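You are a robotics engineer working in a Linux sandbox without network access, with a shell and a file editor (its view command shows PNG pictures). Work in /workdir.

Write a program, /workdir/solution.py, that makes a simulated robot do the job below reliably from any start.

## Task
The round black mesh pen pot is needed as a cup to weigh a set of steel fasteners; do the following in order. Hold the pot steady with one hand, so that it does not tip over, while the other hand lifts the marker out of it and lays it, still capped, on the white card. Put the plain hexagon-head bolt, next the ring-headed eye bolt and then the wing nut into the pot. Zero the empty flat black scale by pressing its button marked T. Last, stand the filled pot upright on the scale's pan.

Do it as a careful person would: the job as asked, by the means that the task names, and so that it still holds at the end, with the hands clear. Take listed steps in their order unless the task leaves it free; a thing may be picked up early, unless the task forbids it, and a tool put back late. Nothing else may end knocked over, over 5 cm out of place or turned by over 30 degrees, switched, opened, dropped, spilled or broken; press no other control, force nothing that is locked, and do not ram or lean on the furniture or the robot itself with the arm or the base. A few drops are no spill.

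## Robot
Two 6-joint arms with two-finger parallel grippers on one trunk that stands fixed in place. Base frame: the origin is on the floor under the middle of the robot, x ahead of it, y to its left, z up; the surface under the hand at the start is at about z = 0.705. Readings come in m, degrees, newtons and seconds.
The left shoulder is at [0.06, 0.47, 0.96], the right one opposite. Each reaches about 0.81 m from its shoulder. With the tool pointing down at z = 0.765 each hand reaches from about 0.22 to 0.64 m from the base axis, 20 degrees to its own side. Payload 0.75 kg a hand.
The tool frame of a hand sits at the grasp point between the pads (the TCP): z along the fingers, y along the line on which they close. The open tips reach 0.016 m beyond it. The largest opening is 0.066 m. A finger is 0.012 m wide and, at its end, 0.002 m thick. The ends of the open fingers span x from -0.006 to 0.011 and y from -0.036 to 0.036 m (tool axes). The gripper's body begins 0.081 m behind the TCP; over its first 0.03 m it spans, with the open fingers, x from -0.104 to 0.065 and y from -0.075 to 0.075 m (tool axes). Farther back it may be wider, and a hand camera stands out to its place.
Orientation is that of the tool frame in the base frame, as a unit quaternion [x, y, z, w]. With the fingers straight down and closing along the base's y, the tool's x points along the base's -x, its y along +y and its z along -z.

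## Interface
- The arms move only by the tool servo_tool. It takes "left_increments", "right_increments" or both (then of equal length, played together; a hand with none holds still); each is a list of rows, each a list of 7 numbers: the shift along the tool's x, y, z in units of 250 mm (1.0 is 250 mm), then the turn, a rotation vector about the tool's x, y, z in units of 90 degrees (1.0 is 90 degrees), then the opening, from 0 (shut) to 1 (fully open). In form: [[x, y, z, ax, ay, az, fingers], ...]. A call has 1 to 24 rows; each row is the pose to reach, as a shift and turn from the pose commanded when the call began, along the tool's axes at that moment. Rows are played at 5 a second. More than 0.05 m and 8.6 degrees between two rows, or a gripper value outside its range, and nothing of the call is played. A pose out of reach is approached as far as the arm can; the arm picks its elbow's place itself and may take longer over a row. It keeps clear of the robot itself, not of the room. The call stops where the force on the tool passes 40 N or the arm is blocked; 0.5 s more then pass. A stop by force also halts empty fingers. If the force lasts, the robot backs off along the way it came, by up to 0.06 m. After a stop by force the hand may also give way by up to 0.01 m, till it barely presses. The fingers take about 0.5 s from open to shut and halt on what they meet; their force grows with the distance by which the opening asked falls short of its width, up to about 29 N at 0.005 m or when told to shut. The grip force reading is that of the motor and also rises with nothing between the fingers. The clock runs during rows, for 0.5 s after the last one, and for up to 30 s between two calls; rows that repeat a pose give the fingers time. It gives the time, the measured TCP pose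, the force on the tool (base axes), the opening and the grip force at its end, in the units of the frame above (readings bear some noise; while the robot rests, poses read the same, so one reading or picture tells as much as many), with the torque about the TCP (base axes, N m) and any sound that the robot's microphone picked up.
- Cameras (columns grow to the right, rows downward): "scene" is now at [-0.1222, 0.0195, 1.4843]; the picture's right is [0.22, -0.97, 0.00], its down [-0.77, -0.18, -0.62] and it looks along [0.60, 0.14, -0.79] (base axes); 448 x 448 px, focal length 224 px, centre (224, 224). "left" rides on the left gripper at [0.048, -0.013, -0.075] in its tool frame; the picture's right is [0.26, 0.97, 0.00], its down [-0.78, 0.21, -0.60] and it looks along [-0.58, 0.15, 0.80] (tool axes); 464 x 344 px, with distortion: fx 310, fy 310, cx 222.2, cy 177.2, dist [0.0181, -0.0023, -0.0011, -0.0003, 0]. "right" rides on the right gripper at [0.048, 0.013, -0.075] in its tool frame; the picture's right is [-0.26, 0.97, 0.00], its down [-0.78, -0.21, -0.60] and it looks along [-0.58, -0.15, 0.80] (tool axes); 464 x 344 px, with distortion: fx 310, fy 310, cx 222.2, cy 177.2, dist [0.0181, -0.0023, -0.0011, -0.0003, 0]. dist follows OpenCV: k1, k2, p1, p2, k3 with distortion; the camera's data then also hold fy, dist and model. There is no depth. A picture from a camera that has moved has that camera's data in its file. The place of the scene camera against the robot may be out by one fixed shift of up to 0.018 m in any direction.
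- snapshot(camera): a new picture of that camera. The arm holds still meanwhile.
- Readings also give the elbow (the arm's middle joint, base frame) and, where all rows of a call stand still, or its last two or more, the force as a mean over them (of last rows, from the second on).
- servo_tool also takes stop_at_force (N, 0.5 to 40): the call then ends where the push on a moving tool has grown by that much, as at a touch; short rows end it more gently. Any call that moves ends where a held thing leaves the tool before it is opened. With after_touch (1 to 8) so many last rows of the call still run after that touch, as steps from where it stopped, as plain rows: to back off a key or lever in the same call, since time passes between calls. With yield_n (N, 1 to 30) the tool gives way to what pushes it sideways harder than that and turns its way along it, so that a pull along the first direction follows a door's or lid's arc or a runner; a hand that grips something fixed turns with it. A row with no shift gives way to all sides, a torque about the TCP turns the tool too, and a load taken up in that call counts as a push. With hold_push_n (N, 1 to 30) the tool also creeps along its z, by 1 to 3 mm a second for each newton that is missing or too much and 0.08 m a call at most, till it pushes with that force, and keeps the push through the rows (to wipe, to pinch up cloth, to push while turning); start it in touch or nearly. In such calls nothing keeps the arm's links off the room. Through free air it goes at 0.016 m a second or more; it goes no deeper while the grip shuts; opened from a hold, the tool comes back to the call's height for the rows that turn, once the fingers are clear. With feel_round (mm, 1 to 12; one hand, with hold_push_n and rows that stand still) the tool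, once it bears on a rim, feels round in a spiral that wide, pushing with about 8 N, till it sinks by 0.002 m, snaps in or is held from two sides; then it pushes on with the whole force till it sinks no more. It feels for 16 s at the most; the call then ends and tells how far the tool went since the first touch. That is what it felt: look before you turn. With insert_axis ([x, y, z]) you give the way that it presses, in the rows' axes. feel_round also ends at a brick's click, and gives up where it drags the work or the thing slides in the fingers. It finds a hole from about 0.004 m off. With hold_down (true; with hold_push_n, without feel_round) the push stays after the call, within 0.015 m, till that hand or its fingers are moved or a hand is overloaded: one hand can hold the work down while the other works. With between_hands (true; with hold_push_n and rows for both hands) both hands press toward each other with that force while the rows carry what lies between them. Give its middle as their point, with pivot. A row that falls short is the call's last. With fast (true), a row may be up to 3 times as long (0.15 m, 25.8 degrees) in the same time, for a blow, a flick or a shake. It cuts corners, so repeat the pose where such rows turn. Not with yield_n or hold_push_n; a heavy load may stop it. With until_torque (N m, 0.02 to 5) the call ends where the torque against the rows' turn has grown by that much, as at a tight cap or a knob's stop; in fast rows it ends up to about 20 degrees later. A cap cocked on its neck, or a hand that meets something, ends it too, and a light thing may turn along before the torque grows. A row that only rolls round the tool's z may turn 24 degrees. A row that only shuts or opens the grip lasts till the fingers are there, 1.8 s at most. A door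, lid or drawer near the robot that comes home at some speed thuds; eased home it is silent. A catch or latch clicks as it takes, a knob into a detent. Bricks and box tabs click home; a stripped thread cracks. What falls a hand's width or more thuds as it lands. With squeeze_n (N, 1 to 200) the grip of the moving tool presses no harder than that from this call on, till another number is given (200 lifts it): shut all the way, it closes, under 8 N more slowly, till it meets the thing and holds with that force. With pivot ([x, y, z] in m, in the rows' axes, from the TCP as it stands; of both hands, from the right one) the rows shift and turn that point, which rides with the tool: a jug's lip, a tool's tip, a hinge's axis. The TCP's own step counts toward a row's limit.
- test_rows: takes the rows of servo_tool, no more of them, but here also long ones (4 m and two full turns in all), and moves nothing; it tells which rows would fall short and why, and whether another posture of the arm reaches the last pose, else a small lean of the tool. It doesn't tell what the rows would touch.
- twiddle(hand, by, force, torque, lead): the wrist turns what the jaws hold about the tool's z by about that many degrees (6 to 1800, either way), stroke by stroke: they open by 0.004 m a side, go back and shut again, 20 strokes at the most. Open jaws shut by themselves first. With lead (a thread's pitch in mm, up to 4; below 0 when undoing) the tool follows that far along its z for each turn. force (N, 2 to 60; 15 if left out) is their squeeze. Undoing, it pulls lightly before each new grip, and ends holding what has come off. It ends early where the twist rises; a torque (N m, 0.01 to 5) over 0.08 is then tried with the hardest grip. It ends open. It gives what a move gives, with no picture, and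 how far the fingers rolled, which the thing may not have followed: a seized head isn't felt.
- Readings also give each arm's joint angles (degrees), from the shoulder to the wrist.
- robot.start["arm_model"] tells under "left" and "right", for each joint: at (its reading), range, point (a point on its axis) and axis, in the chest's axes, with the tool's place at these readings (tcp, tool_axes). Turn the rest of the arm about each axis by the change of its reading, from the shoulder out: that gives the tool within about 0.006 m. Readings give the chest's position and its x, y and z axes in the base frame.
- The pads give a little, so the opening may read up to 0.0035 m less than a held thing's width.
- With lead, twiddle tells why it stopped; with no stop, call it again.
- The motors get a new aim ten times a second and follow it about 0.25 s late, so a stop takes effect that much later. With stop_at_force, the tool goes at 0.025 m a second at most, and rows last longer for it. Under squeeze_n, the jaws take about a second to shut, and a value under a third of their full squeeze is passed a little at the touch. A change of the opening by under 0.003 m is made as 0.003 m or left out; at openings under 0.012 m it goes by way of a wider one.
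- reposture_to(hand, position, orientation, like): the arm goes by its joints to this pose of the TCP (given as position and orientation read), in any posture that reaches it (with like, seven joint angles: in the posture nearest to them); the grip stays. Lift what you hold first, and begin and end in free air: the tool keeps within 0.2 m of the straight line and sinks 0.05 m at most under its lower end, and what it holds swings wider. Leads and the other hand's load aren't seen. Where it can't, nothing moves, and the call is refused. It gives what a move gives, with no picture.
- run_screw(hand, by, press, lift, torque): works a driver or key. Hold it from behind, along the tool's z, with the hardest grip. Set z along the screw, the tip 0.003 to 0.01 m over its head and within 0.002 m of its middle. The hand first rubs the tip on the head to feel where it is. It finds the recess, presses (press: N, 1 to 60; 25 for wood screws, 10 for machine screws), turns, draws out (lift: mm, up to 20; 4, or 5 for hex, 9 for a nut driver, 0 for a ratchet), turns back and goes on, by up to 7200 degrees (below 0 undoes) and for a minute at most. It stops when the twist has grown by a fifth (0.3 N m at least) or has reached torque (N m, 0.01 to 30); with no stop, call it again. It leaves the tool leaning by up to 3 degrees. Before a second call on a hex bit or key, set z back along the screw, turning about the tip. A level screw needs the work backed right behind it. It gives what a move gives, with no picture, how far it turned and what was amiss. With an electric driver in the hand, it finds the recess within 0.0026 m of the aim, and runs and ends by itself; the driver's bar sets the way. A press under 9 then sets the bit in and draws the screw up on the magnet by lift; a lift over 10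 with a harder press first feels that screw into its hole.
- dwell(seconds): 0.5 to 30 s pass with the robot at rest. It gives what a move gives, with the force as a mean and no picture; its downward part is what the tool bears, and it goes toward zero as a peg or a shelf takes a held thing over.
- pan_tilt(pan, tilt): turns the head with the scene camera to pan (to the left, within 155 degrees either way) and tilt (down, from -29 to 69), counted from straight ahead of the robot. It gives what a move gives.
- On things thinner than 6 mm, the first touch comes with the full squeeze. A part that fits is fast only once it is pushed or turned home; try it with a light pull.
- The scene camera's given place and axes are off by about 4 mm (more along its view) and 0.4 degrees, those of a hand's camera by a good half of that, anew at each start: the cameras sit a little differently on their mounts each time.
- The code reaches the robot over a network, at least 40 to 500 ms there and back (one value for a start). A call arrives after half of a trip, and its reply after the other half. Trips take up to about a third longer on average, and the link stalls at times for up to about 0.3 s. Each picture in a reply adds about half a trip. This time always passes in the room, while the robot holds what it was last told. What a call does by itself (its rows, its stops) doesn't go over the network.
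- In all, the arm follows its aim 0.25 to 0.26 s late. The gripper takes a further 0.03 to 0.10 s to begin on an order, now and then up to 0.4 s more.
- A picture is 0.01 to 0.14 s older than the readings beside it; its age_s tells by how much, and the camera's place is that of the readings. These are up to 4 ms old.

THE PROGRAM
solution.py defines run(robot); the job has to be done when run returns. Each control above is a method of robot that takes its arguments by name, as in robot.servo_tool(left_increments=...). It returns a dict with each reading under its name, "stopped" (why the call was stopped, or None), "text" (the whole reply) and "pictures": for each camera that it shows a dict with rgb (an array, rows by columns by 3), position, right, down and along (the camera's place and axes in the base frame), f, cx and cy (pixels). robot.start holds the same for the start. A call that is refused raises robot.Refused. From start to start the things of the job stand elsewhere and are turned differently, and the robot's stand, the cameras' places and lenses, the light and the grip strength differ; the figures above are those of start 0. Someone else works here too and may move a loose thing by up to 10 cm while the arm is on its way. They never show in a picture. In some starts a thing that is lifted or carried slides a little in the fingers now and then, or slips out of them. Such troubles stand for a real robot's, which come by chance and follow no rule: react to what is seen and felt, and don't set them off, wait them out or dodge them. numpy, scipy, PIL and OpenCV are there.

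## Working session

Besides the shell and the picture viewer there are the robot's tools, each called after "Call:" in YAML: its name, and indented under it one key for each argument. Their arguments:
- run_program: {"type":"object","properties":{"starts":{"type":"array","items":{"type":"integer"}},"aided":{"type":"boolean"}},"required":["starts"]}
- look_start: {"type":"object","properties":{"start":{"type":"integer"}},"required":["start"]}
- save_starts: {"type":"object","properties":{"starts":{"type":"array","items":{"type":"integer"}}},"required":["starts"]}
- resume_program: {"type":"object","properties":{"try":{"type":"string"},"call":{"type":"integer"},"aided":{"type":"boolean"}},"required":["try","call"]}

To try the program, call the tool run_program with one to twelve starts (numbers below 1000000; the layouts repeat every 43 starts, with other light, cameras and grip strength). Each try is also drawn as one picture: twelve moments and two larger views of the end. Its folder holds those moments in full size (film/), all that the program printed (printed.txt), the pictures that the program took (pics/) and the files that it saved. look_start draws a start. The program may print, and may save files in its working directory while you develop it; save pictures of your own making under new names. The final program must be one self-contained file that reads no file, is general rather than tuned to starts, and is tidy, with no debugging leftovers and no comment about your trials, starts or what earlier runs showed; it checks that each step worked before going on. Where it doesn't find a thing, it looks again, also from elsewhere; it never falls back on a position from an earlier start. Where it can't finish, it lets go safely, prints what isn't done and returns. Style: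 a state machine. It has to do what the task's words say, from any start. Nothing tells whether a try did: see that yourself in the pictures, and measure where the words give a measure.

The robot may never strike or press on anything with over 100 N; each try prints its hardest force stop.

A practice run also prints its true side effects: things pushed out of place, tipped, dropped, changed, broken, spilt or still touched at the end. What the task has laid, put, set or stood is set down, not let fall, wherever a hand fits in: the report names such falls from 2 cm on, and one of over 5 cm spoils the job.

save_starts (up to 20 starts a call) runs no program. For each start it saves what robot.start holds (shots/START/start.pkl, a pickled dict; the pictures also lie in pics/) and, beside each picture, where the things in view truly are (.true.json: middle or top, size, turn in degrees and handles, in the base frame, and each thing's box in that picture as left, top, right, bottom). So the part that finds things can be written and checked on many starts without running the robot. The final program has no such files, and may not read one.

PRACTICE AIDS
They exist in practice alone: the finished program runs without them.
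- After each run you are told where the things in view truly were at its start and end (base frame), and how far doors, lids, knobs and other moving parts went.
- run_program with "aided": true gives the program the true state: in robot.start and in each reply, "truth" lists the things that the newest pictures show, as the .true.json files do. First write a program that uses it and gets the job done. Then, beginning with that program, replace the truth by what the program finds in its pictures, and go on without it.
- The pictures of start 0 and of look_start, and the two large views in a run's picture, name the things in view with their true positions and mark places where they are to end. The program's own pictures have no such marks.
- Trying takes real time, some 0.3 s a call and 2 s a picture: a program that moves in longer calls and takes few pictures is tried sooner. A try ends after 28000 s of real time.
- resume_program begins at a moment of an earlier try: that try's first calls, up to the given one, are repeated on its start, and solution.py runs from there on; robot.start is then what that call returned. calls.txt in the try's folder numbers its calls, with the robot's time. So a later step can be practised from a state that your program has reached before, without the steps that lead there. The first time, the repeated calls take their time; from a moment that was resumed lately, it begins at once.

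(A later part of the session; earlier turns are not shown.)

```bash
cd /workdir; cat parts/p5b_plans.py
```

```text
# ---------------------------------------------------------------------------------------------
# Planning: each plan is the cheapest of many candidate postures that are in reach and clear
# ---------------------------------------------------------------------------------------------

class Setback(Exception):
    """A step did not work; the state machine decides how to go on."""


class NoWay(Setback):
    """No plan was found."""


Plan = namedtuple("Plan", "cost side p R")   # a tool pose for one hand

OPEN_SIGHT = np.array([-0.006, 0, 0.02])  # toward where a camera sees best, in tool axes, with the fingers open
FULL_SIGHT = np.array([0.022, 0, 0.02])   # and with something between them
JOINT_WEIGHT = np.array([2, 2, 2, 0.7, 1, 0.5])
NO_LOAD = np.zeros((0, 3))
ABOVE = 0.08 * UP                      # from where a hand comes straight down on its work


def travel(a, b):
    return np.linalg.norm((a - b) * JOINT_WEIGHT, axis=-1)


class Space:
    """What one arm has to keep clear of. Its fingers, though nothing else, may meet what is `touched`."""

    def __init__(self, side, obstacles, clutter, touched=()):
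        self.side, self.obstacles, self.clutter, self.touched = side, list(obstacles), clutter, list(touched)

    def cost(self, p, R, opening, base=0.0, load=NO_LOAD, room=0.025, keep=400):
        """The base cost plus how cramped each pose is; infinite where it is impossible or not among the best."""
        q = inverse(self.side, p, R)
        margin = joint_margin(q)
        strain = 2 * shortfall(margin, 12 * DEG) + shortfall(q[:, 2] - JOINT_LOW[2], STRETCHED - JOINT_LOW[2])
        cost = np.where(margin > 0, base + strain, np.inf)
        order = np.argsort(cost)[:np.isfinite(cost).sum()]
        result = np.full(len(q), np.inf)
        for chosen in np.array_split(order, len(order) // keep + 1) if len(order) else []:
            if result.min() + 1 < cost[chosen[0]]:
                break
            body = arm_gap(self.side, q[chosen], BODY_POINTS, self.obstacles + self.touched)
            fingers = gap(place(p[chosen], R[chosen], np.vstack([finger_points(opening), load])), self.obstacles)
            crowded = self.clutter(place(p[chosen], R[chosen], hand_points(opening))).min(-1)
            cramp = 8 * shortfall(body, room) + 8 * shortfall(fingers, room / 2) + 3 * shortfall(crowded, 0.025)
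            result[chosen] = np.where((body > room / 3) & (fingers > room / 10), cost[chosen] + cramp, np.inf)
        return result

    def best(self, p, R, cost, what):
        if not np.isfinite(cost).any():
            raise NoWay(f"the {self.side} hand has no way to {what}")
        i = cost.argmin()
        return Plan(cost[i], self.side, p[i], R[i])


def reach_cost(side, p, R):
    """The cost of a pose in free air, by its joints alone."""
    margin = joint_margin(inverse(side, p, R))
    return np.where(margin > 0, shortfall(margin, 10 * DEG), np.inf)


def look_poses(side, target, distances, leans, sight):
    """Tool poses in which a hand's camera sees the target, and the directions from it to the camera."""
    distance, lean, azimuth, roll = choices(distances, np.multiply(leans, DEG), np.arange(0, 360, 30) * DEG,
                                            np.arange(0, 360, 20) * DEG)
    back = np.cos(lean)[:, None] * UP + np.sin(lean)[:, None] * heading(azimuth)
    R = tool_frame(-back, heading(roll)) @ tool_frame(sight - CAMERA_AT[side], np.eye(3)[1]).T
    p = target + distance[:, None] * back - R @ CAMERA_AT[side]
    usable = np.isfinite(reach_cost(side, p, R)) & ((lean > 0) | (azimuth == 0))
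    return p[usable], R[usable], back[usable]


def parking(side):
    return inverse(side, np.array([0.3, 0.44 * np.sign(SHOULDER[side][1]), 1.05]), tool_frame([0.15, 0, -1], np.eye(3)[1]))


def plan_survey_look(arm, space, target, used):
    """A safe posture for looking at the target that differs most from those already used."""
    p, R, _ = look_poses(arm.side, target, (0.3, 0.38), (0, 20, 35, 45), OPEN_SIGHT)
    q = inverse(arm.side, p, R)
    safe = (arm_gap(arm.side, q, arm.points(), space.obstacles) > 0.04) & (np.abs(q[:, 3]) < 80 * DEG) & (p[:, 0] < 0.6)
    safe &= q[:, 2] > STRETCHED
    novelty = np.min([travel(q, other) for other in used], 0) if used else 0
    return space.best(p, R, np.where(safe, 0.2 * travel(q, arm.q) - novelty, np.inf), "look")


def plan_look(arm, space, target, radius, distances, screens, shunned=()):
    """A pose from which the camera sees all within radius of the target, past the screening obstacles,
    as steeply as may be and not from the shunned directions."""
    p, R, back = look_poses(arm.side, target, distances, (0, 12, 24, 34, 44), FULL_SIGHT if arm.held else OPEN_SIGHT)
    if not len(p):
        raise NoWay(f"the {arm.side} hand cannot get near enough to look")
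    eye, aims = p + R @ CAMERA_AT[arm.side], np.vstack([target, target + ring(radius, 0.0, 4)[0]])
    rays = aims[:, None] + np.linspace(0.04, 1, 17)[:, None] * (eye[:, None] - aims)[:, :, None]
    base = (0.25 * travel(inverse(arm.side, p, R), arm.q) + 6 * (1 - back[:, 2])
            + 4 * np.linalg.norm(eye - target, axis=-1) + 2 * (gap(rays, screens) < 0.008).sum(-1)
            + 0.4 * (space.clutter(rays).min(-1) < 0).sum(-1))
    for direction in shunned:
        base += 6 * shortfall(np.linalg.norm(back - direction, axis=-1), 40 * DEG)
    return space.best(p, R, space.cost(p, R, max(arm.order, arm.width), base, arm.load, room=0.06), "look")


RAISED = ((0, 0), (7, 0), (16, 0), (28, 0), (35, 25))   # degrees at the shoulder and at the elbow


def plan_route(arm, goal, space, wanted=0.035):
    """Postures through which the arm gets to the goal: straight, or raised or drawn in on the way."""
    start, points, obstacles = arm.q, arm.points(), space.obstacles + space.touched
    end_gaps = arm_gap(arm.side, np.array([start, goal]), points, obstacles)

    def waypoints(q):
        p, R = forward(arm.side, q)
        inward = unit((SHOULDER[arm.side] - p) * (1, 1, 0))
        drawn_in = inverse(arm.side, p + np.array([-0.07 * R[:, 2], 0.09 * inward + 0.02 * UP]), R)
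        raised = q + np.array([(0, -up, bend, 0, 0, 0) for up, bend in RAISED]) * DEG
        return np.clip([*raised, *drawn_in], JOINT_LOW, JOINT_HIGH)

    paths = np.array([(start, first, last, goal) for first in waypoints(start) for last in waypoints(goal)])
    lengths = travel(paths[:, 1:], paths[:, :-1])
    best, best_cost = None, np.inf
    for path, length in sorted(zip(paths, lengths), key=lambda pair: pair[1].sum()):
        if length.sum() >= best_cost:
            break
        fine = np.vstack([np.linspace(a, b, 2 + int(n / 0.06)) for a, b, n in zip(path, path[1:], length)])
        p, R = forward(arm.side, fine)
        needed = np.minimum(wanted, np.min(end_gaps + 0.3 * np.linalg.norm(p[:, None] - p[[0, -1]], axis=-1), 1))
        lack = np.max(needed - arm_gap(arm.side, fine, points, obstacles))
        cost = length.sum() + 300 * max(lack - 0.003, 0) + 3 * shortfall(space.clutter(place(p, R, points)).min(), 0.03)
        if lack < 0.02 and cost < best_cost:
            best, best_cost = path[1:], cost
    if best is None:
        raise NoWay(f"the {arm.side} arm has no clear way")
    return best


# How each thing that lies on the table is gripped: where along it, its height and thickness there, the
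# opening to come with, the best pitch (wrist toward its x), and how far askew the fingers may shut on it.
Grip = namedtuple("Grip", "spot height thickness opening pitch skew")
GRIPS = {"bolt": Grip(0.012, 0.006, 0.010, 0.028, 30 * DEG, 30 * DEG),
         "eye bolt": Grip(0.020, 0.004, 0.008, 0.026, 33 * DEG, 30 * DEG),
         "wing nut": Grip(0.0, 0.005, 0.012, 0.030, 0.0, 45 * DEG),
         "marker": Grip(0.0, 0.009, 0.018, 0.038, 0.0, 15 * DEG)}
HOVER = 0.035
RELEASE = 0.008   # by how much the fingers open in the pot


def grip_plans(space, thing):
    """The best ways to grip a thing that lies on the table with the fingertips, each with another pitch."""
    grip = GRIPS[thing.name]
    pitch, roll, skew, facing = choices(np.arange(-44, 45, 11) * DEG, np.arange(-36, 37, 6) * DEG,
                                        np.linspace(-grip.skew, grip.skew, 7), (-1, 1))
    along = heading(thing.yaw + skew)
    R = spin(roll[:, None] * along) @ tool_frame(-np.cos(pitch)[:, None] * UP - np.sin(pitch)[:, None] * along,
                                                 facing[:, None] * np.cross(UP, along))
    ends = finger_corners(grip.thickness)[:, 0].reshape(-1, 3) - FINGER_END
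    end_height = -place(np.zeros(3), R, ends)[..., 2].min(-1)
    # With the head behind the fingers the grip is nearer to it, so that more of the shank goes ahead.
    end = thing.point(0, 0, grip.height) + np.outer(np.minimum(grip.spot, np.where(pitch < 0, 0.008, 1)), thing.axes[:, 0])
    p = end + ((end_height - grip.height) / R[:, 2, 2])[:, None] * R[..., 2] - R @ FINGER_END
    base = (np.abs(pitch - grip.pitch) / (60 * DEG) + (pitch / (42 * DEG)) ** 6 + (skew / grip.skew) ** 2
            + (roll / (grip.thickness * 1500 * DEG)) ** 2 + reach_cost(space.side, p + ABOVE, R))
    cost = space.cost(p, R, grip.opening, base)
    best = [np.where(pitch == value, cost, np.inf).argmin() for value in np.unique(pitch[np.isfinite(cost)])]
    return sorted((Plan(cost[i], space.side, p[i], R[i]) for i in best), key=lambda plan: plan.cost)


def held_points(thing, p, R):
    """Where a fastener's corners are in the tool frame, once the fingers have shut on it and lined it up."""
    along = unit(np.cross(R[:, 1], UP))
    along *= np.sign(along @ heading(thing.yaw))
    spot = (p + R @ FINGER_END - thing.p) @ heading(thing.yaw)
    middle = thing.p + spot * (heading(thing.yaw) - along)
    points = (place(middle, np.stack([along, np.cross(UP, along), UP], -1), np.vstack(SHAPES[thing.name])) - p) @ R
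    return points - (0, (points[:, 1].min() + points[:, 1].max()) / 2, 0)


def letting_go(load, width):
    """The opening at which all of the load that lies behind the fingertips can fall past them."""
    return max(width + RELEASE, 2 * np.abs(load[load[:, 2] < TIP - 0.01, 1]).max(initial=0) + RELEASE / 2)


def plan_insertion(space, pot, load, width):
    """The pose that brings the load deepest into the pot, with the fingers free to let go of it."""
    opening = letting_go(load, width)
    R = pointing_down(*choices(np.arange(0, 360, 20) * DEG, np.arange(1, 66, 9) * DEG,
                               np.arange(0, 360, 20) * DEG))
    R = R[np.isfinite(reach_cost(space.side, pot.p + POT_HEIGHT * UP, R))]
    middle, points = (load.min(0) + load.max(0)) / 2, np.vstack([load, finger_points(opening)])
    poses = []
    for share in (0.0, 0.4, 0.7, 0.85, 1.0):
        anchor = share * middle + (1 - share) * np.array([0, 0, -0.012])
        around = place(np.zeros(3), R, points - anchor)
        radius = np.linalg.norm(around[..., :2], axis=-1)
        level = np.where(np.abs(radius - POT_RADIUS + 0.002) < 0.0065, POT_HEIGHT + 0.005, 0.03)
        level[:, :len(load)] = 0.025
        height = (level - around[..., 2]).max(1)
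        play = POT_INSIDE - radius[:, :len(load)].max(1)
        fall = height + R[:, 2] @ (middle - anchor)
        base = 40 * fall + 5 * shortfall(play, 0.014) + 3 * shortfall(POT_HEIGHT - fall, 0.03)
        poses.append((pot.p + height[:, None] * UP - R @ anchor, R, np.where(play > 0.002, base, np.inf)))
    p, R, base = (np.concatenate(column) for column in zip(*poses))
    base = base + reach_cost(space.side, p + 0.11 * UP, R)
    return space.best(p, R, space.cost(p, R, opening, base, room=0.02), "reach into the pot")


def plan_press(space, scale):
    yaw, lean, azimuth = choices(np.arange(0, 360, 20) * DEG, np.array([1, 12, 24, 34]) * DEG, np.arange(0, 360, 30) * DEG)
    R = pointing_down(yaw, lean, azimuth)
    p = scale.point(*BUTTON_AT, BUTTON_HEIGHT) + 0.005 * np.sin(lean)[:, None] * UP - R @ FINGER_END
    base = (lean / (15 * DEG)) ** 2 + 0.3 * np.abs(inverse(space.side, p, R)[:, 5]) + reach_cost(space.side, p + ABOVE, R)
    return space.best(p, R, space.cost(p, R, 0.0, base), "reach the button")


PINCH_OPENING = 0.028
POT_TRAVEL = TABLE + 0.046   # the level on which the pot is carried


def pinch_poses(space, pot, depth, most_tilt):
    """Poses with one finger in the pot and one outside, their tips that deep; with their costs."""
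    bearing, tilt, facing = choices(np.arange(0, 360, 12) * DEG, np.linspace(-most_tilt, most_tilt, 13), (-1, 1))
    outward, onward = heading(bearing), heading(bearing + np.pi / 2)
    R = tool_frame(np.sin(tilt)[:, None] * onward - np.cos(tilt)[:, None] * UP, facing[:, None] * outward)
    # The stretch of the flat finger that meets the round wall is centred on the pinch's bearing.
    z = np.linspace(TIP, -0.04, 57)
    edges = np.vstack([np.c_[np.interp(-z, -FINGER[:, 0], FINGER[:, k]), 0 * z, z] for k in (1, 2)]) - FINGER_END
    edges = place(np.zeros(3), R, edges)
    ahead = np.where(edges[..., 2] < depth, dot(edges, onward[:, None]), np.nan)
    low, high = np.nanmin(ahead, 1), np.nanmax(ahead, 1)
    radius = (POT_RADIUS + np.sqrt(POT_INSIDE ** 2 - np.minimum((high - low) / 2, 0.03) ** 2)) / 2
    p = (pot.p + radius[:, None] * outward - ((low + high) / 2)[:, None] * onward + (POT_HEIGHT - depth) * UP
         - R @ FINGER_END)
    base = (tilt / (28 * DEG)) ** 2 + reach_cost(space.side, p + ABOVE, R)
    return p, R, space.cost(p, R, PINCH_OPENING, base, keep=1000)


Carry = namedtuple("Carry", "cost pinch setting foot")   # the poses at both ends, and the pot's new place


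def plan_carry(space, pot, goal):
    """The best pinch and the pose with which one hand stands the pot at the goal, or very near it."""
    p, R, cost = pinch_poses(space, pot, 0.022, 48 * DEG)
    space.best(p, R, cost, "pinch the pot")
    p, R, cost = (values[np.isfinite(cost)] for values in (p, R, cost))
    yaw, nearer = choices(np.arange(-75, 76, 15) * DEG, (0.0, 0.015))
    feet = goal + nearer[:, None] * unit((SHOULDER[space.side] - goal) * (1, 1, 0))

    def carried(share, lift):
        swivel = turn(2, share * yaw)
        return pot.p + share * (feet - pot.p) + lift * UP + apply(swivel, (p - pot.p)[:, None]), swivel @ R[:, None]

    base = (yaw / (60 * DEG)) ** 2 + 30 * nearer + reach_cost(space.side, *carried(1, 0))
    base += sum(reach_cost(space.side, *carried(share, 0.06)) for share in (0.33, 0.66, 1))
    rows, way = np.arange(len(p)), base.argmin(1)
    end_p, end_R = (values[rows, way] for values in carried(1, 0))
    cost = space.cost(end_p, end_R, PINCH_OPENING, cost + base[rows, way], keep=1000)
    setting, i = space.best(end_p, end_R, cost, "carry the pot there"), cost.argmin()
    return Carry(cost[i], Plan(cost[i], space.side, p[i], R[i]), setting, feet[way[i]])


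MARKER_OPENING = 0.042
MARKER_PAD = np.array([0.003, 0.0, 0.009])   # where the marker's axis crosses the pads
MARKER_HOLD = 0.016                          # and how far that is from the cap's end


def marker_lift(marker):
    """The move that takes the marker out of the pot: steeper than its axis, so that it leaves the rim."""
    return 0.125 * unit(marker.axis + 0.6 * UP)


def held_marker(marker, p, R):
    """Where the marker's corners are in the tool frame, once the fingers have shut on its cap and lined it up."""
    axis = unit(marker.axis @ R * (1, 0, 1))
    return Marker((marker.point(MARKER_HOLD) - p) @ R * (1, 0, 1) + MARKER_HOLD * axis, axis, marker.score).corners()


def laying_poses(space, card, load):
    """Poses that lay the marker, whose corners in the tool frame are the load, on the card; with costs."""
    middle = load.mean(0)
    axis = np.linalg.svd(load - middle, full_matrices=False)[2][0]
    skew, half, roll = choices(np.arange(-45, 46, 15) * DEG, (0, np.pi), np.arange(-36, 37, 12) * DEG)
    along = heading(card.yaw + skew + half)
    R = spin(roll[:, None] * along) @ tool_frame(along, UP) @ tool_frame(axis, -UP).T
    p = card.p + (CARD_HEIGHT + MARKER_RADIUS) * UP - R @ middle
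    base = (skew / (22 * DEG)) ** 2 + (roll / (22 * DEG)) ** 2 + reach_cost(space.side, p + ABOVE, R)
    return p, R, space.cost(p, R, 0.036, base)


Takings = namedtuple("Takings", "side cost p R")   # rows of poses: before the grip, grip, half up, up, card


def plan_takings(space, table_space, marker, card):
    """Ways to take the marker by its cap and lay it on the card."""
    angle, bearing, facing = choices(np.arange(45, 96, 10) * DEG, np.arange(0, 360, 12) * DEG, (-1, 1))
    aside = heading(bearing) @ tool_frame(marker.axis, np.eye(3)[1]).T
    z = -np.cos(angle)[:, None] * marker.axis - np.sin(angle)[:, None] * aside
    R = tool_frame(z, facing[:, None] * np.cross(marker.axis, aside))
    p, lift = marker.point(MARKER_HOLD) - R @ MARKER_PAD, marker_lift(marker)
    path = np.stack([p - 0.05 * z + 0.015 * UP, p, p + lift / 2, p + lift], 1)
    base = ((angle - 75 * DEG) / (35 * DEG)) ** 2 + 1.5 * (1 + z[:, 2])
    cost = space.cost(p, R, MARKER_OPENING, base + reach_cost(space.side, path, R[:, None]).sum(1), keep=1000)
    options, layings = [], {}
    for i in np.argsort(cost)[:min(np.isfinite(cost).sum(), 60)]:
        if (angle[i], facing[i]) not in layings:
            layings[angle[i], facing[i]] = laying_poses(table_space, card, (marker.corners() - p[i]) @ R[i])
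        lay_p, lay_R, lay_cost = layings[angle[i], facing[i]]
        other_way = dot(lay_R[..., 0], lay_R[lay_cost.argmin(), :, 0]) < 0
        for k in {lay_cost.argmin(), np.where(other_way, lay_cost, np.inf).argmin()}:
            if np.isfinite(lay_cost[k]):
                options.append((cost[i] + lay_cost[k], np.vstack([path[i], lay_p[k]]), [R[i]] * 4 + [lay_R[k]]))
    if not options:
        raise NoWay(f"the {space.side} hand has no way to take the marker to the card")
    return Takings(space.side, *map(np.array, zip(*options)))


def costs_beside(takings, holder, below=np.inf):
    """The costs of the takings next to the arm that holds the pot; those not below the limit are left out."""
    hopeful, cost = takings.cost < below, np.full(len(takings.cost), np.inf)
    if hopeful.any():
        q = inverse(takings.side, takings.p[hopeful], takings.R[hopeful])
        room = arm_gap(takings.side, q, hand_points(MARKER_OPENING), holder).min(1)
        cost[hopeful] = np.where(room > 0.01, takings.cost[hopeful] + 10 * shortfall(room, 0.035), np.inf)
    return cost


def plan_hold(space, pot, marker, takings):
    """The pinch that steadies the pot and leaves the most room for the marker and the hand that takes it."""
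    p, R, cost = pinch_poses(space, pot, 0.015, 60 * DEG)
    rising = [marker.moved(share * marker_lift(marker)).obstacle() for share in (0, 0.3, 0.6, 1)]
    cost = cost + 8 * shortfall(gap(place(p, R, hand_points(0.01)), rising), 0.025)
    total = np.full(len(p), np.inf)
    for i in np.argsort(cost)[:np.isfinite(cost).sum()]:
        holder = arm_obstacles(space.side, inverse(space.side, p[i], R[i]), 0.01)
        total[i] = cost[i] + costs_beside(takings, holder, total.min() - cost[i]).min()
    return space.best(p, R, total, "hold the pot beside the other hand")


def cheapest(planner, options):
    """The cheapest of the plans that the planner makes for the options."""
    plans, trouble = [], NoWay("there is nothing to choose from")
    for option in options:
        try:
            plans.append(planner(option))
        except NoWay as setback:
            trouble = setback
    if not plans:
        raise trouble
    return min(plans, key=lambda plan: plan.cost)
```

```bash
cd /workdir; cat parts/p4a_fasteners.py parts/p4b_marker.py; cat dev/t16.py dev/off.py dev/harness.py
```

```text
# ---------------------------------------------------------------------------------------------
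# Small things that lie on the table, found by their silhouettes
# ---------------------------------------------------------------------------------------------

def rod(a, b, radius, sides=8):
    """Corners of a round bar from a to b."""
    frame = tool_frame(np.subtract(b, a), np.array([0.0, 0.6, 0.8]))
    circle = ring(radius, 0.0, sides)[0] @ frame.T
    return np.vstack([circle + a, circle + b])


def wing(sign):
    edge = np.array([(0.005, 0.002), (0.012, 0.006), (0.019, 0.013), (0.018, 0.018), (0.014, 0.019), (0.005, 0.009)])
    return np.array([(sign * x, y, z) for x, z in edge for y in (-0.0015, 0.0015)])


EYE = ring(0.012, 0.004, 10)[0] + (-0.0265, 0, 0)
# Each shape is a list of convex solids; x runs from a bolt's head to its tip.
SHAPES = {
    "bolt": [rod((-0.029, 0, 0.0085), (-0.022, 0, 0.0085), 0.009), rod((-0.022, 0, 0.008), (0.029, 0, 0.005), 0.005)],
    "eye bolt": [rod(a, b, 0.004, 6) for a, b in zip(EYE, np.roll(EYE, 1, 0))]
                + [rod((-0.013, 0, 0.004), (0.0425, 0, 0.004), 0.004)],
    "wing nut": [rod((0, 0, 0), (0, 0, 0.009), 0.0065), wing(-1), wing(1)],
    "marker": [rod((x, 0, MARKER_RADIUS), (x + MARKER_LENGTH / 4, 0, MARKER_RADIUS), MARKER_RADIUS)
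               for x in MARKER_LENGTH * np.arange(-2, 2) / 4],
}
FASTENERS = ("bolt", "eye bolt", "wing nut")
SHAPE_LEVEL = 0.006


def silhouette(name, yaw, slant, cell):
    """A shape as seen along a slanting ray, on the level SHAPE_LEVEL, in cells around its middle."""
    half = int((np.abs(np.vstack(SHAPES[name])).max() + 0.014 * np.linalg.norm(slant)) / cell) + 3
    image = np.zeros((4 * half + 2,) * 2, np.uint8)
    for solid in SHAPES[name]:
        points = solid @ turn(2, yaw).T
        cells = (points[:, :2] + (points[:, 2:] - SHAPE_LEVEL) * slant) / cell + half
        cv2.fillConvexPoly(image, cv2.convexHull(np.round(16 * cells[:, ::-1] + 4).astype(np.int32)), 255, shift=3)
    return cv2.resize(image, None, fx=0.5, fy=0.5, interpolation=cv2.INTER_AREA).astype(np.float32) / 255


class Oddness:
    """How far each cell of a picture's plan view differs from the bare table round it, from 0 to 1.

    Steel is lighter, darker and bluer than the table. Pixels marked hidden show other known things.
    """

    def __init__(self, view, grid, hidden):
        self.grid, self.eye = grid, view.pose()[0]
        logs = np.log(cv2.GaussianBlur(view.rgb.astype(np.float32), (0, 0), 0.5) + 8)
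        layers = [45 * logs.mean(2), 200 * (logs[..., 2] - logs[..., 0]) + 128, 200 * view.shade, 255 * hidden]
        top, valid = view.plan(np.dstack(layers).astype(np.float32), grid, TABLE + SHAPE_LEVEL)
        usual = cv2.medianBlur(np.clip(top[..., :3] + 0.5, 0, 255).astype(np.uint8), 31)
        light = (top[..., 0] - usual[..., 0]) / 45
        blue = (cv2.GaussianBlur(top[..., 1], (0, 0), 0.8) - usual[..., 1]) / 200
        dark = cv2.morphologyEx((top[..., 2] < 115).astype(np.uint8), cv2.MORPH_OPEN, disc(7))
        self.valid = valid & (cv2.dilate(dark, disc(4)) == 0) & (top[..., 3] < 1) & (usual[..., 2] > 125)
        self.odd = np.clip(np.hypot(light / 0.2, np.maximum(blue, 0) / 0.06) - 0.4, 0, 1) * self.valid
        self.glints = (blue > 0.025) & (top[..., 2] > 150) & self.valid

    def slant(self, xy):
        return (xy - self.eye[:2]) / (self.eye[2] - TABLE)

    def match(self, name, turns, chosen, least_shown=0.8):
        """The place and turn in which a shape best covers the chosen odd cells; its score is the overlap."""
        rows, columns = np.nonzero(chosen)
        low = np.maximum((rows.min() - 20, columns.min() - 20), 0)
        part = np.s_[low[0]:rows.max() + 20, low[1]:columns.max() + 20]
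        odd, valid = (self.odd * chosen)[part].astype(np.float32), self.valid[part].astype(np.float32)
        slant = self.slant(self.grid.at((rows.mean(), columns.mean())))

        def fit(yaw):
            shape = silhouette(name, yaw, slant, self.grid.cell)
            common, shown = (cv2.filter2D(image, -1, shape, borderType=cv2.BORDER_CONSTANT) for image in (odd, valid))
            overlap = 2 * common / (odd.sum() + np.maximum(shown, least_shown * shape.sum()))
            i = np.unravel_index(overlap.argmax(), overlap.shape)
            return Thing(name, self.grid.at(low + i), yaw, overlap[i])

        rough = max(map(fit, turns), key=lambda thing: thing.score)
        return max(map(fit, rough.yaw + np.arange(-8, 9, 2) * DEG), key=lambda thing: thing.score)

    def blobs(self):
        """Patches of odd cells that have a fastener's size and glint."""
        patches = cv2.dilate((cv2.GaussianBlur(self.odd, (0, 0), 1.2) > 0.6).astype(np.uint8), disc(3))
        count, labels, stats, middles = cv2.connectedComponentsWithStats(patches)
        for label in range(1, count):
            if (200 < stats[label, 4] < 2600 and stats[label, 2:4].max() < 115
                    and np.linalg.norm(self.slant(self.grid.at(middles[label][::-1]))) < 1.2
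                    and self.glints[labels == label].sum() >= 6):
                yield labels == label

    def fasteners(self):
        found = []
        for blob in self.blobs():
            around = (cv2.dilate(blob.astype(np.uint8), disc(8)) > 0) & ~blob
            bare = (self.valid & (self.odd < 0.3))[around].mean()
            if bare > 0.5:
                found.append(max((self.match(name, np.arange(0, 360, 12) * DEG, blob) for name in FASTENERS),
                                 key=lambda thing: thing.score))
                found[-1].whole = self.valid[blob].all() and bare > 0.7
        return found

    def follow(self, fastener):
        """The best match for a fastener near its known place; None if that place is out of sight."""
        shape = silhouette(fastener.name, fastener.yaw, self.slant(fastener.p[:2]), self.grid.cell)
        shift = np.round((fastener.p[:2] - self.grid.low) / self.grid.cell - len(shape) // 2)
        cells = cv2.warpAffine(shape, np.c_[np.eye(2), shift[::-1]], self.grid.shape[::-1]) > 0.5
        if self.valid[cells].mean() < 0.5:
            return None
        return self.match(fastener.name, [fastener.yaw], cv2.dilate(cells.astype(np.uint8), disc(10)) > 0, 0.5)

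# ---------------------------------------------------------------------------------------------
# The marker, found by its dark silhouette
# ---------------------------------------------------------------------------------------------

class Marker:
    """The marker's upper (or any) end, and the direction from its other end toward that one."""

    def __init__(self, top, axis, score):
        self.top, self.axis, self.score = top, axis, score

    def point(self, depth):
        return self.top - np.multiply.outer(depth, self.axis)

    @property
    def middle(self):
        return self.point(MARKER_LENGTH / 2)

    def moved(self, shift):
        return Marker(self.top + shift, self.axis, self.score)

    def corners(self):
        return np.vstack([rod(*self.point(MARKER_LENGTH * np.array([k, k + 1]) / 4), MARKER_RADIUS) for k in range(4)])

    def obstacle(self):
        return capsule(self.point(0.004), self.point(MARKER_LENGTH - 0.004), MARKER_RADIUS + 0.001)


# The marker's edges: depth from the cap's end, angle round it from the camera's side, and the way
# to the bright side (outward, along the axis). They are its flanks, its end and its stripes.
MARKER_EDGES = np.array(
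    [(depth, angle, 1, 0) for depth in np.r_[3:41:5, 72:106:5] / 1000 for angle in (-90, 90)]
    + [(0, angle, 1, 1) for angle in np.linspace(105, 255, 6)]
    + [(depth, angle, 0, way) for depth, way in ((0.043, -1), (0.0665, 1), (LABEL_END, -1)) for angle in (-45, -15, 15, 45)])


def marker_contrast(views, tops, axes, step):
    """For each supposed marker, the contrast summed along its visible edges, and their length."""
    depth, angle, out, along = MARKER_EDGES.T[..., None]
    total, length = 0, 0
    for view in views:
        pose = view.pose()
        side = np.cross(axes, unit(pose[0] - tops))
        radial = (np.cos(angle * DEG) * np.cross(unit(side), axes)[:, None] + np.sin(angle * DEG) * unit(side)[:, None])
        radial[dot(axes, pose[0] - tops) < 0] *= np.where(depth == 0, -1, 1)
        points = tops[:, None] - depth * axes[:, None] + MARKER_RADIUS * radial
        ray, bright = unit(points - pose[0]), out * radial + along * axes[:, None]
        bright = unit(bright - ray * dot(bright, ray)[..., None])
        outside, inside = (view.project(points + sign * step * bright, pose) for sign in (1, -1))
        shade = cv2.GaussianBlur(view.shade, (0, 0), 0.4 * step / view.pixel_size(tops[0]))
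        light, dark = sample(shade, outside), sample(shade, inside)
        weight = view.clear(outside) * view.clear(inside) * np.where(along.T == 0, np.linalg.norm(side, axis=1)[:, None], 1)
        total = total + (np.clip((light - dark) / (dark + 0.1), -0.2, 0.45) * weight).sum(1)
        length = length + weight.sum(1)
    return total, length


def best_marker(views, poses, trials, spread):
    """The best of the trial values for poses(), improved by a search that narrows step by step."""
    def ranked(trials, step):
        total, length = marker_contrast(views, *poses(trials), step)
        return trials[np.argsort(0.05 * length - total)]

    random = np.random.default_rng(0)
    best = ranked(trials, 0.004)[:8]
    for share, step in ((1.0, 0.003), (0.6, 0.0025), (0.4, 0.002), (0.2, 0.002)):
        best = ranked(np.repeat(best, 40, 0) + share * np.multiply(spread, random.normal(size=(40 * len(best), len(spread)))), step)[:8]
    tops, axes = poses(best[:1])
    total, length = marker_contrast(views, tops, axes, 0.0025)
    return Marker(tops[0], axes[0], total[0] / max(length[0], 20))


def marker_in_pot(views, pot):
    """The marker as it stands on the pot's floor and leans on its rim."""
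    def poses(x):
        foot = np.c_[x[:, :2], np.full(len(x), POT_FLOOR + 0.004)]
        foot[:, :2] *= np.minimum(1, 0.029 / np.maximum(np.linalg.norm(x[:, :2], axis=1), 1e-6))[:, None]
        axis = unit(np.clip(x[:, 3:], 0.022, 0.029) * heading(x[:, 2]) + POT_HEIGHT * UP - foot)
        return pot.p + foot + MARKER_LENGTH * axis, axis

    span = np.linspace(-0.024, 0.024, 7)
    trials = np.stack(choices(span, span, np.arange(0, 360, 6) * DEG, [0.025]), -1)
    return best_marker(views, poses, trials, (0.004, 0.004, 4 * DEG, 0.0015))


def marker_lying(view, near=None):
    """The marker as it lies on the table or the card."""
    def poses(x):
        axis = heading(x[:, 2])
        return np.c_[x[:, :2], np.full(len(x), TABLE + 0.01)] + MARKER_LENGTH / 2 * axis, axis

    trials = [(*guess.point(along, 0)[:2], guess.yaw + half) for guess in outline_guesses(view, "marker", near, 4)
              for half in (0, np.pi) for along in np.arange(-0.03, 0.031, 0.003)]
    marker = best_marker([view], poses, np.array(trials), (0.003, 0.003, 2 * DEG))
    # Its two dark stretches are of one length, but the cap is the darker.
    cap, label = np.median(sample(view.shade, view.project(marker.point(np.add.outer((0.005, 0.072), np.arange(8) / 220)))), 1)
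    if cap > label:
        marker = Marker(marker.point(LABEL_END), -marker.axis, marker.score)
    return Thing("marker", marker.middle, np.arctan2(marker.axis[1], marker.axis[0]), marker.score)
from pics import *
for run in sorted(glob.glob('/workdir/runs/01[0-9]_*')):
    run=run.split('/')[-1];V=views(run)
    for i,v in V.items():
        if v.stack[-1]=='check_marker' or 'see_marker_lying' in v.stack:
            m=S.marker_lying(v,v.things['card'].p)
            print(run,i,np.round(1e3*(m.p-v.T['marker']['centre'])[:2]),round(float(m.score),2))
"""offline helpers: load the parts as a module, rebuild Views from logs"""
import glob,pickle,types,sys,numpy as np,cv2,json
np.set_printoptions(precision=3,suppress=True,linewidth=200)
S=types.ModuleType('S')
import linecache
for f in sorted(glob.glob('/workdir/parts/p*.py')):exec(compile(open(f).read(),f,'exec'),S.__dict__)
class FakeRobot:
    def __init__(s,start):s.start=start
def start_views(n):
    d=pickle.load(open(f'/workdir/shots/{n}/start.pkl','rb'));b=S.Body(FakeRobot(d));T={}
    for c in['scene','left','right']:
        for t in json.load(open(f'/workdir/shots/{n}/pics/000_{c}.true.json'))['things']:T.setdefault(t['name'],t)
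    return b,{c:S.View(b.cameras[c],d['pictures'][c],b.arms) for c in b.cameras},T
NAMES={'scale':'parts scale','card':'test card','pot':'pen pot','bolt':'bolt','eye bolt':'eye bolt','wing nut':'wing nut'}
def tyaw(name,t):return np.radians(t['yaw']+(90 if name=='scale' else 0))
def load(run,final=True):
    """-> body, list of (call index, View, truth so far, stack), truth"""
    L=pickle.load(open(f'/workdir/runs/{run}/log.pkl','rb'));b=S.Body(FakeRobot(L[0][2]));T={};out=[]
    E=[l[3]['errors'] for l in L if l[3] and l[3]['errors']]
    for i,(n,k,r,x) in enumerate(L):
        for t in r.get('truth',[]):T[t['name']]=t
        b.readings.update(r)
        if n=='snapshot':
            e=E[-1] if final else x['errors']
            for c,v in b.cameras.items():v.errors,v.calibrated=e[c]
            v=S.View(b.cameras[k['camera']],r['pictures'][k['camera']],b.arms);v.i=i;v.T=dict(T);v.stack=x['stack'];v.armq={s:(a.q,a.width) for s,a in b.arms.items()};out.append(v)
    return b,out,T
def true_thing(name,T):t=T[NAMES[name]];return S.Thing(name,t['centre'],tyaw(name,t))
DATA=['008_start12']+['009_start%d'%n for n in(1,2,17,24,27,28,37,42)]
def job_at(run,at):
    """a Job rebuilt as it was just before call `at`+1 (clutter from the pictures so far)"""
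    L=pickle.load(open(f'/workdir/runs/{run}/log.pkl','rb'));r=FakeRobot(L[0][2]);r.Refused=KeyError;j=S.Job(r);b=j.body;V=[]
    for c,v in b.cameras.items():v.errors,v.calibrated=L[-1][3]['errors'][c]
    for i,(n,k,r,x) in enumerate(L[:at+1]):
        b.readings.update(r)
        if x:
            for s,a in b.arms.items():a.held,a.load=x['arms'][s]
        if n=='snapshot':V.append(S.View(b.cameras[k['camera']],r['pictures'][k['camera']],b.arms))
    x=L[min(at+1,len(L)-1)][3]
    j.things.update({n:S.Thing(n,t[0],t[1],t[2],t[0][2]) for n,t in x['things'].items()});j.bench.marker=x['marker'] and S.Marker(*x['marker'])
    for s,a in b.arms.items():a.held,a.load=x['arms'][s];a.command=a.read_pose();a.order=0 if a.held else a.width
    for v in V:j.bench.clutter.carve(v)
    j.bench.clutter.settle([j.bench.obstacle(n) for n in('pot','scale') if n in j.things]);j.views=V
    return j
import pickle, sys, traceback, time
np.set_printoptions(precision=3,suppress=True,linewidth=200)
LOG=[];JOB=[]
class Tap:
    def __init__(s,r):s.r=r;s.start=r.start;s.Refused=r.Refused;s.truth={};LOG.append(('start',{},r.start,None));s.note(r.start)
    def note(s,r):
        for t in r.get('truth',[]):s.truth[t['name']]=t
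    def __getattr__(s,n):
        f=getattr(s.r,n)
        def g(**k):
            r=f(**k);s.note(r);fr=sys._getframe(1);st=[]
            while fr:st.append(fr.f_code.co_name);fr=fr.f_back
            j=JOB[0];b=j.body;m=j.bench.marker
            LOG.append((n,k,r,dict(stack=st[1:st.index('run')],errors={c:(v.errors.copy(),v.calibrated) for c,v in b.cameras.items()},
                things={n:(t.p.copy(),t.yaw,t.score) for n,t in j.things.items()},marker=m and (m.top,m.axis,m.score),step=j.steps[:1],
                arms={n:(a.held,a.load.copy()) for n,a in b.arms.items()})))
            return r
        return g
def run(robot):
    t0=time.process_time();tap=Tap(robot);j=Job(tap);JOB.append(j)
    try:j.run()
    except Exception:print(traceback.format_exc()[-1200:])
    pickle.dump(LOG,open('log.pkl','wb'))
    print('calls',len(LOG),'pics',sum(l[0]=='snapshot' for l in LOG),'cpu',round(time.process_time()-t0),'moves',sum(j.pot_moves.values()))
```

```bash
cd /workdir/dev; cat pics.py; python3 t16.py
```

```text
"""contact sheet of logged pictures with the program's belief drawn in: pics.py run ncols scale i i i ..."""
from off import *
def views(run):
    L=pickle.load(open(f'/workdir/runs/{run}/log.pkl','rb'));b=S.Body(FakeRobot(L[0][2]));T={};out={}
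    for i,(n,k,r,x) in enumerate(L):
        for t in r.get('truth',[]):T[t['name']]=t
        b.readings.update(r)
        if n=='snapshot':
            for c,v in b.cameras.items():v.errors,v.calibrated=L[-1][3]['errors'][c]
            for s,a in b.arms.items():a.held,a.load=x['arms'][s]
            v=S.View(b.cameras[k['camera']],r['pictures'][k['camera']],b.arms);v.i=i;v.T=dict(T);v.x=x;v.stack=x['stack']
            v.things={n:S.Thing(n,t[0],t[1],t[2],t[0][2]) for n,t in x['things'].items()};v.marker=x['marker'] and S.Marker(*x['marker'])
            v.arms={s:(a.pose,a.width,a.held,a.load) for s,a in b.arms.items()};out[i]=v
    return out
def paint(v,gamma=.7,marks=True):
    im=((v.rgb/255.)**gamma*255).astype(np.uint8)[...,::-1].copy()
    def dots(P,col):
        p,R=v.pose()
        for u in v.project(P[(P-p)@R[:,2]>.01]):
            if np.abs(u).max()<999:cv2.circle(im,tuple(np.round(u*4).astype(int)),3,col,-1,cv2.LINE_AA,2)
    if marks:
        for n,t in v.things.items():
            dots(S.place(t.p,t.axes,np.vstack(S.SHAPES[n] if n in S.SHAPES else [o['points'] for o in S.OUTLINES[n]])),(0,0,255))
        if v.marker:dots(v.marker.corners(),(0,255,0))
        for pose,w,h,load in v.arms.values():
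            if len(load):dots(S.place(*pose,load),(255,128,0))
    if im.shape[0]!=344:im=im[50:394];im=np.pad(im,((0,0),(8,8),(0,0)))
    cv2.putText(im,'%d %s %s'%(v.i,v.camera.name[0],v.stack[-1]),(5,16),0,.55,(0,255,255),1,cv2.LINE_AA)
    return im
def sheet(ims,n,k,f='/workdir/dev/s.png'):
    ims=[cv2.resize(i,None,fx=k,fy=k,interpolation=cv2.INTER_AREA if k<1 else cv2.INTER_CUBIC) for i in ims]
    while len(ims)%n:ims.append(ims[0]*0)
    cv2.imwrite(f,np.vstack([np.hstack(ims[i:i+n]) for i in range(0,len(ims),n)]))
if __name__=='__main__':
    V=views(sys.argv[1]);sheet([paint(V[int(i)]) for i in sys.argv[4:]],int(sys.argv[2]),float(sys.argv[3]))
010_start0 78 [ 4. -3.] 0.42
011_start2 77 [-4.  2.] 0.41
011_start27 79 [-5.  3.] 0.45
011_start28 82 [3. 2.] 0.43
011_start9 76 [1. 3.] 0.42
012_start45 94 [-2.  1.] 0.42
012_start48 104 [ 1. -1.] 0.43
012_start49 80 [ 1. -3.] 0.42
012_start52 99 [-1.  5.] 0.41
012_start52 101 [-0.  5.] 0.41
012_start52 103 [-1.  4.] 0.42
012_start52 105 [1. 7.] 0.41
012_start52 117 [-0.  4.] 0.42
012_start52 119 [-0.  4.] 0.42
012_start52 121 [-0.  5.] 0.42
012_start52 127 [-1.  7.] 0.42
012_start52 129 [-0.  4.] 0.42
012_start52 131 [0. 7.] 0.41
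012_start54 102 [-1. -7.] 0.43
012_start54 110 [-16. -27.] 0.45
012_start54 112 [-2. -5.] 0.44
012_start54 114 [-1. -5.] 0.44
012_start54 125 [-15. -26.] 0.45
012_start54 128 [-1. -6.] 0.45
012_start54 130 [36. 51.] 0.35
012_start54 137 [-2. -4.] 0.45
012_start54 140 [-2. -5.] 0.44
012_start54 142 [36. 51.] 0.34
012_start55 93 [1. 0.] 0.41
012_start58 108 [-3.  0.] 0.41
012_start70 87 [-6. -1.] 0.41
```

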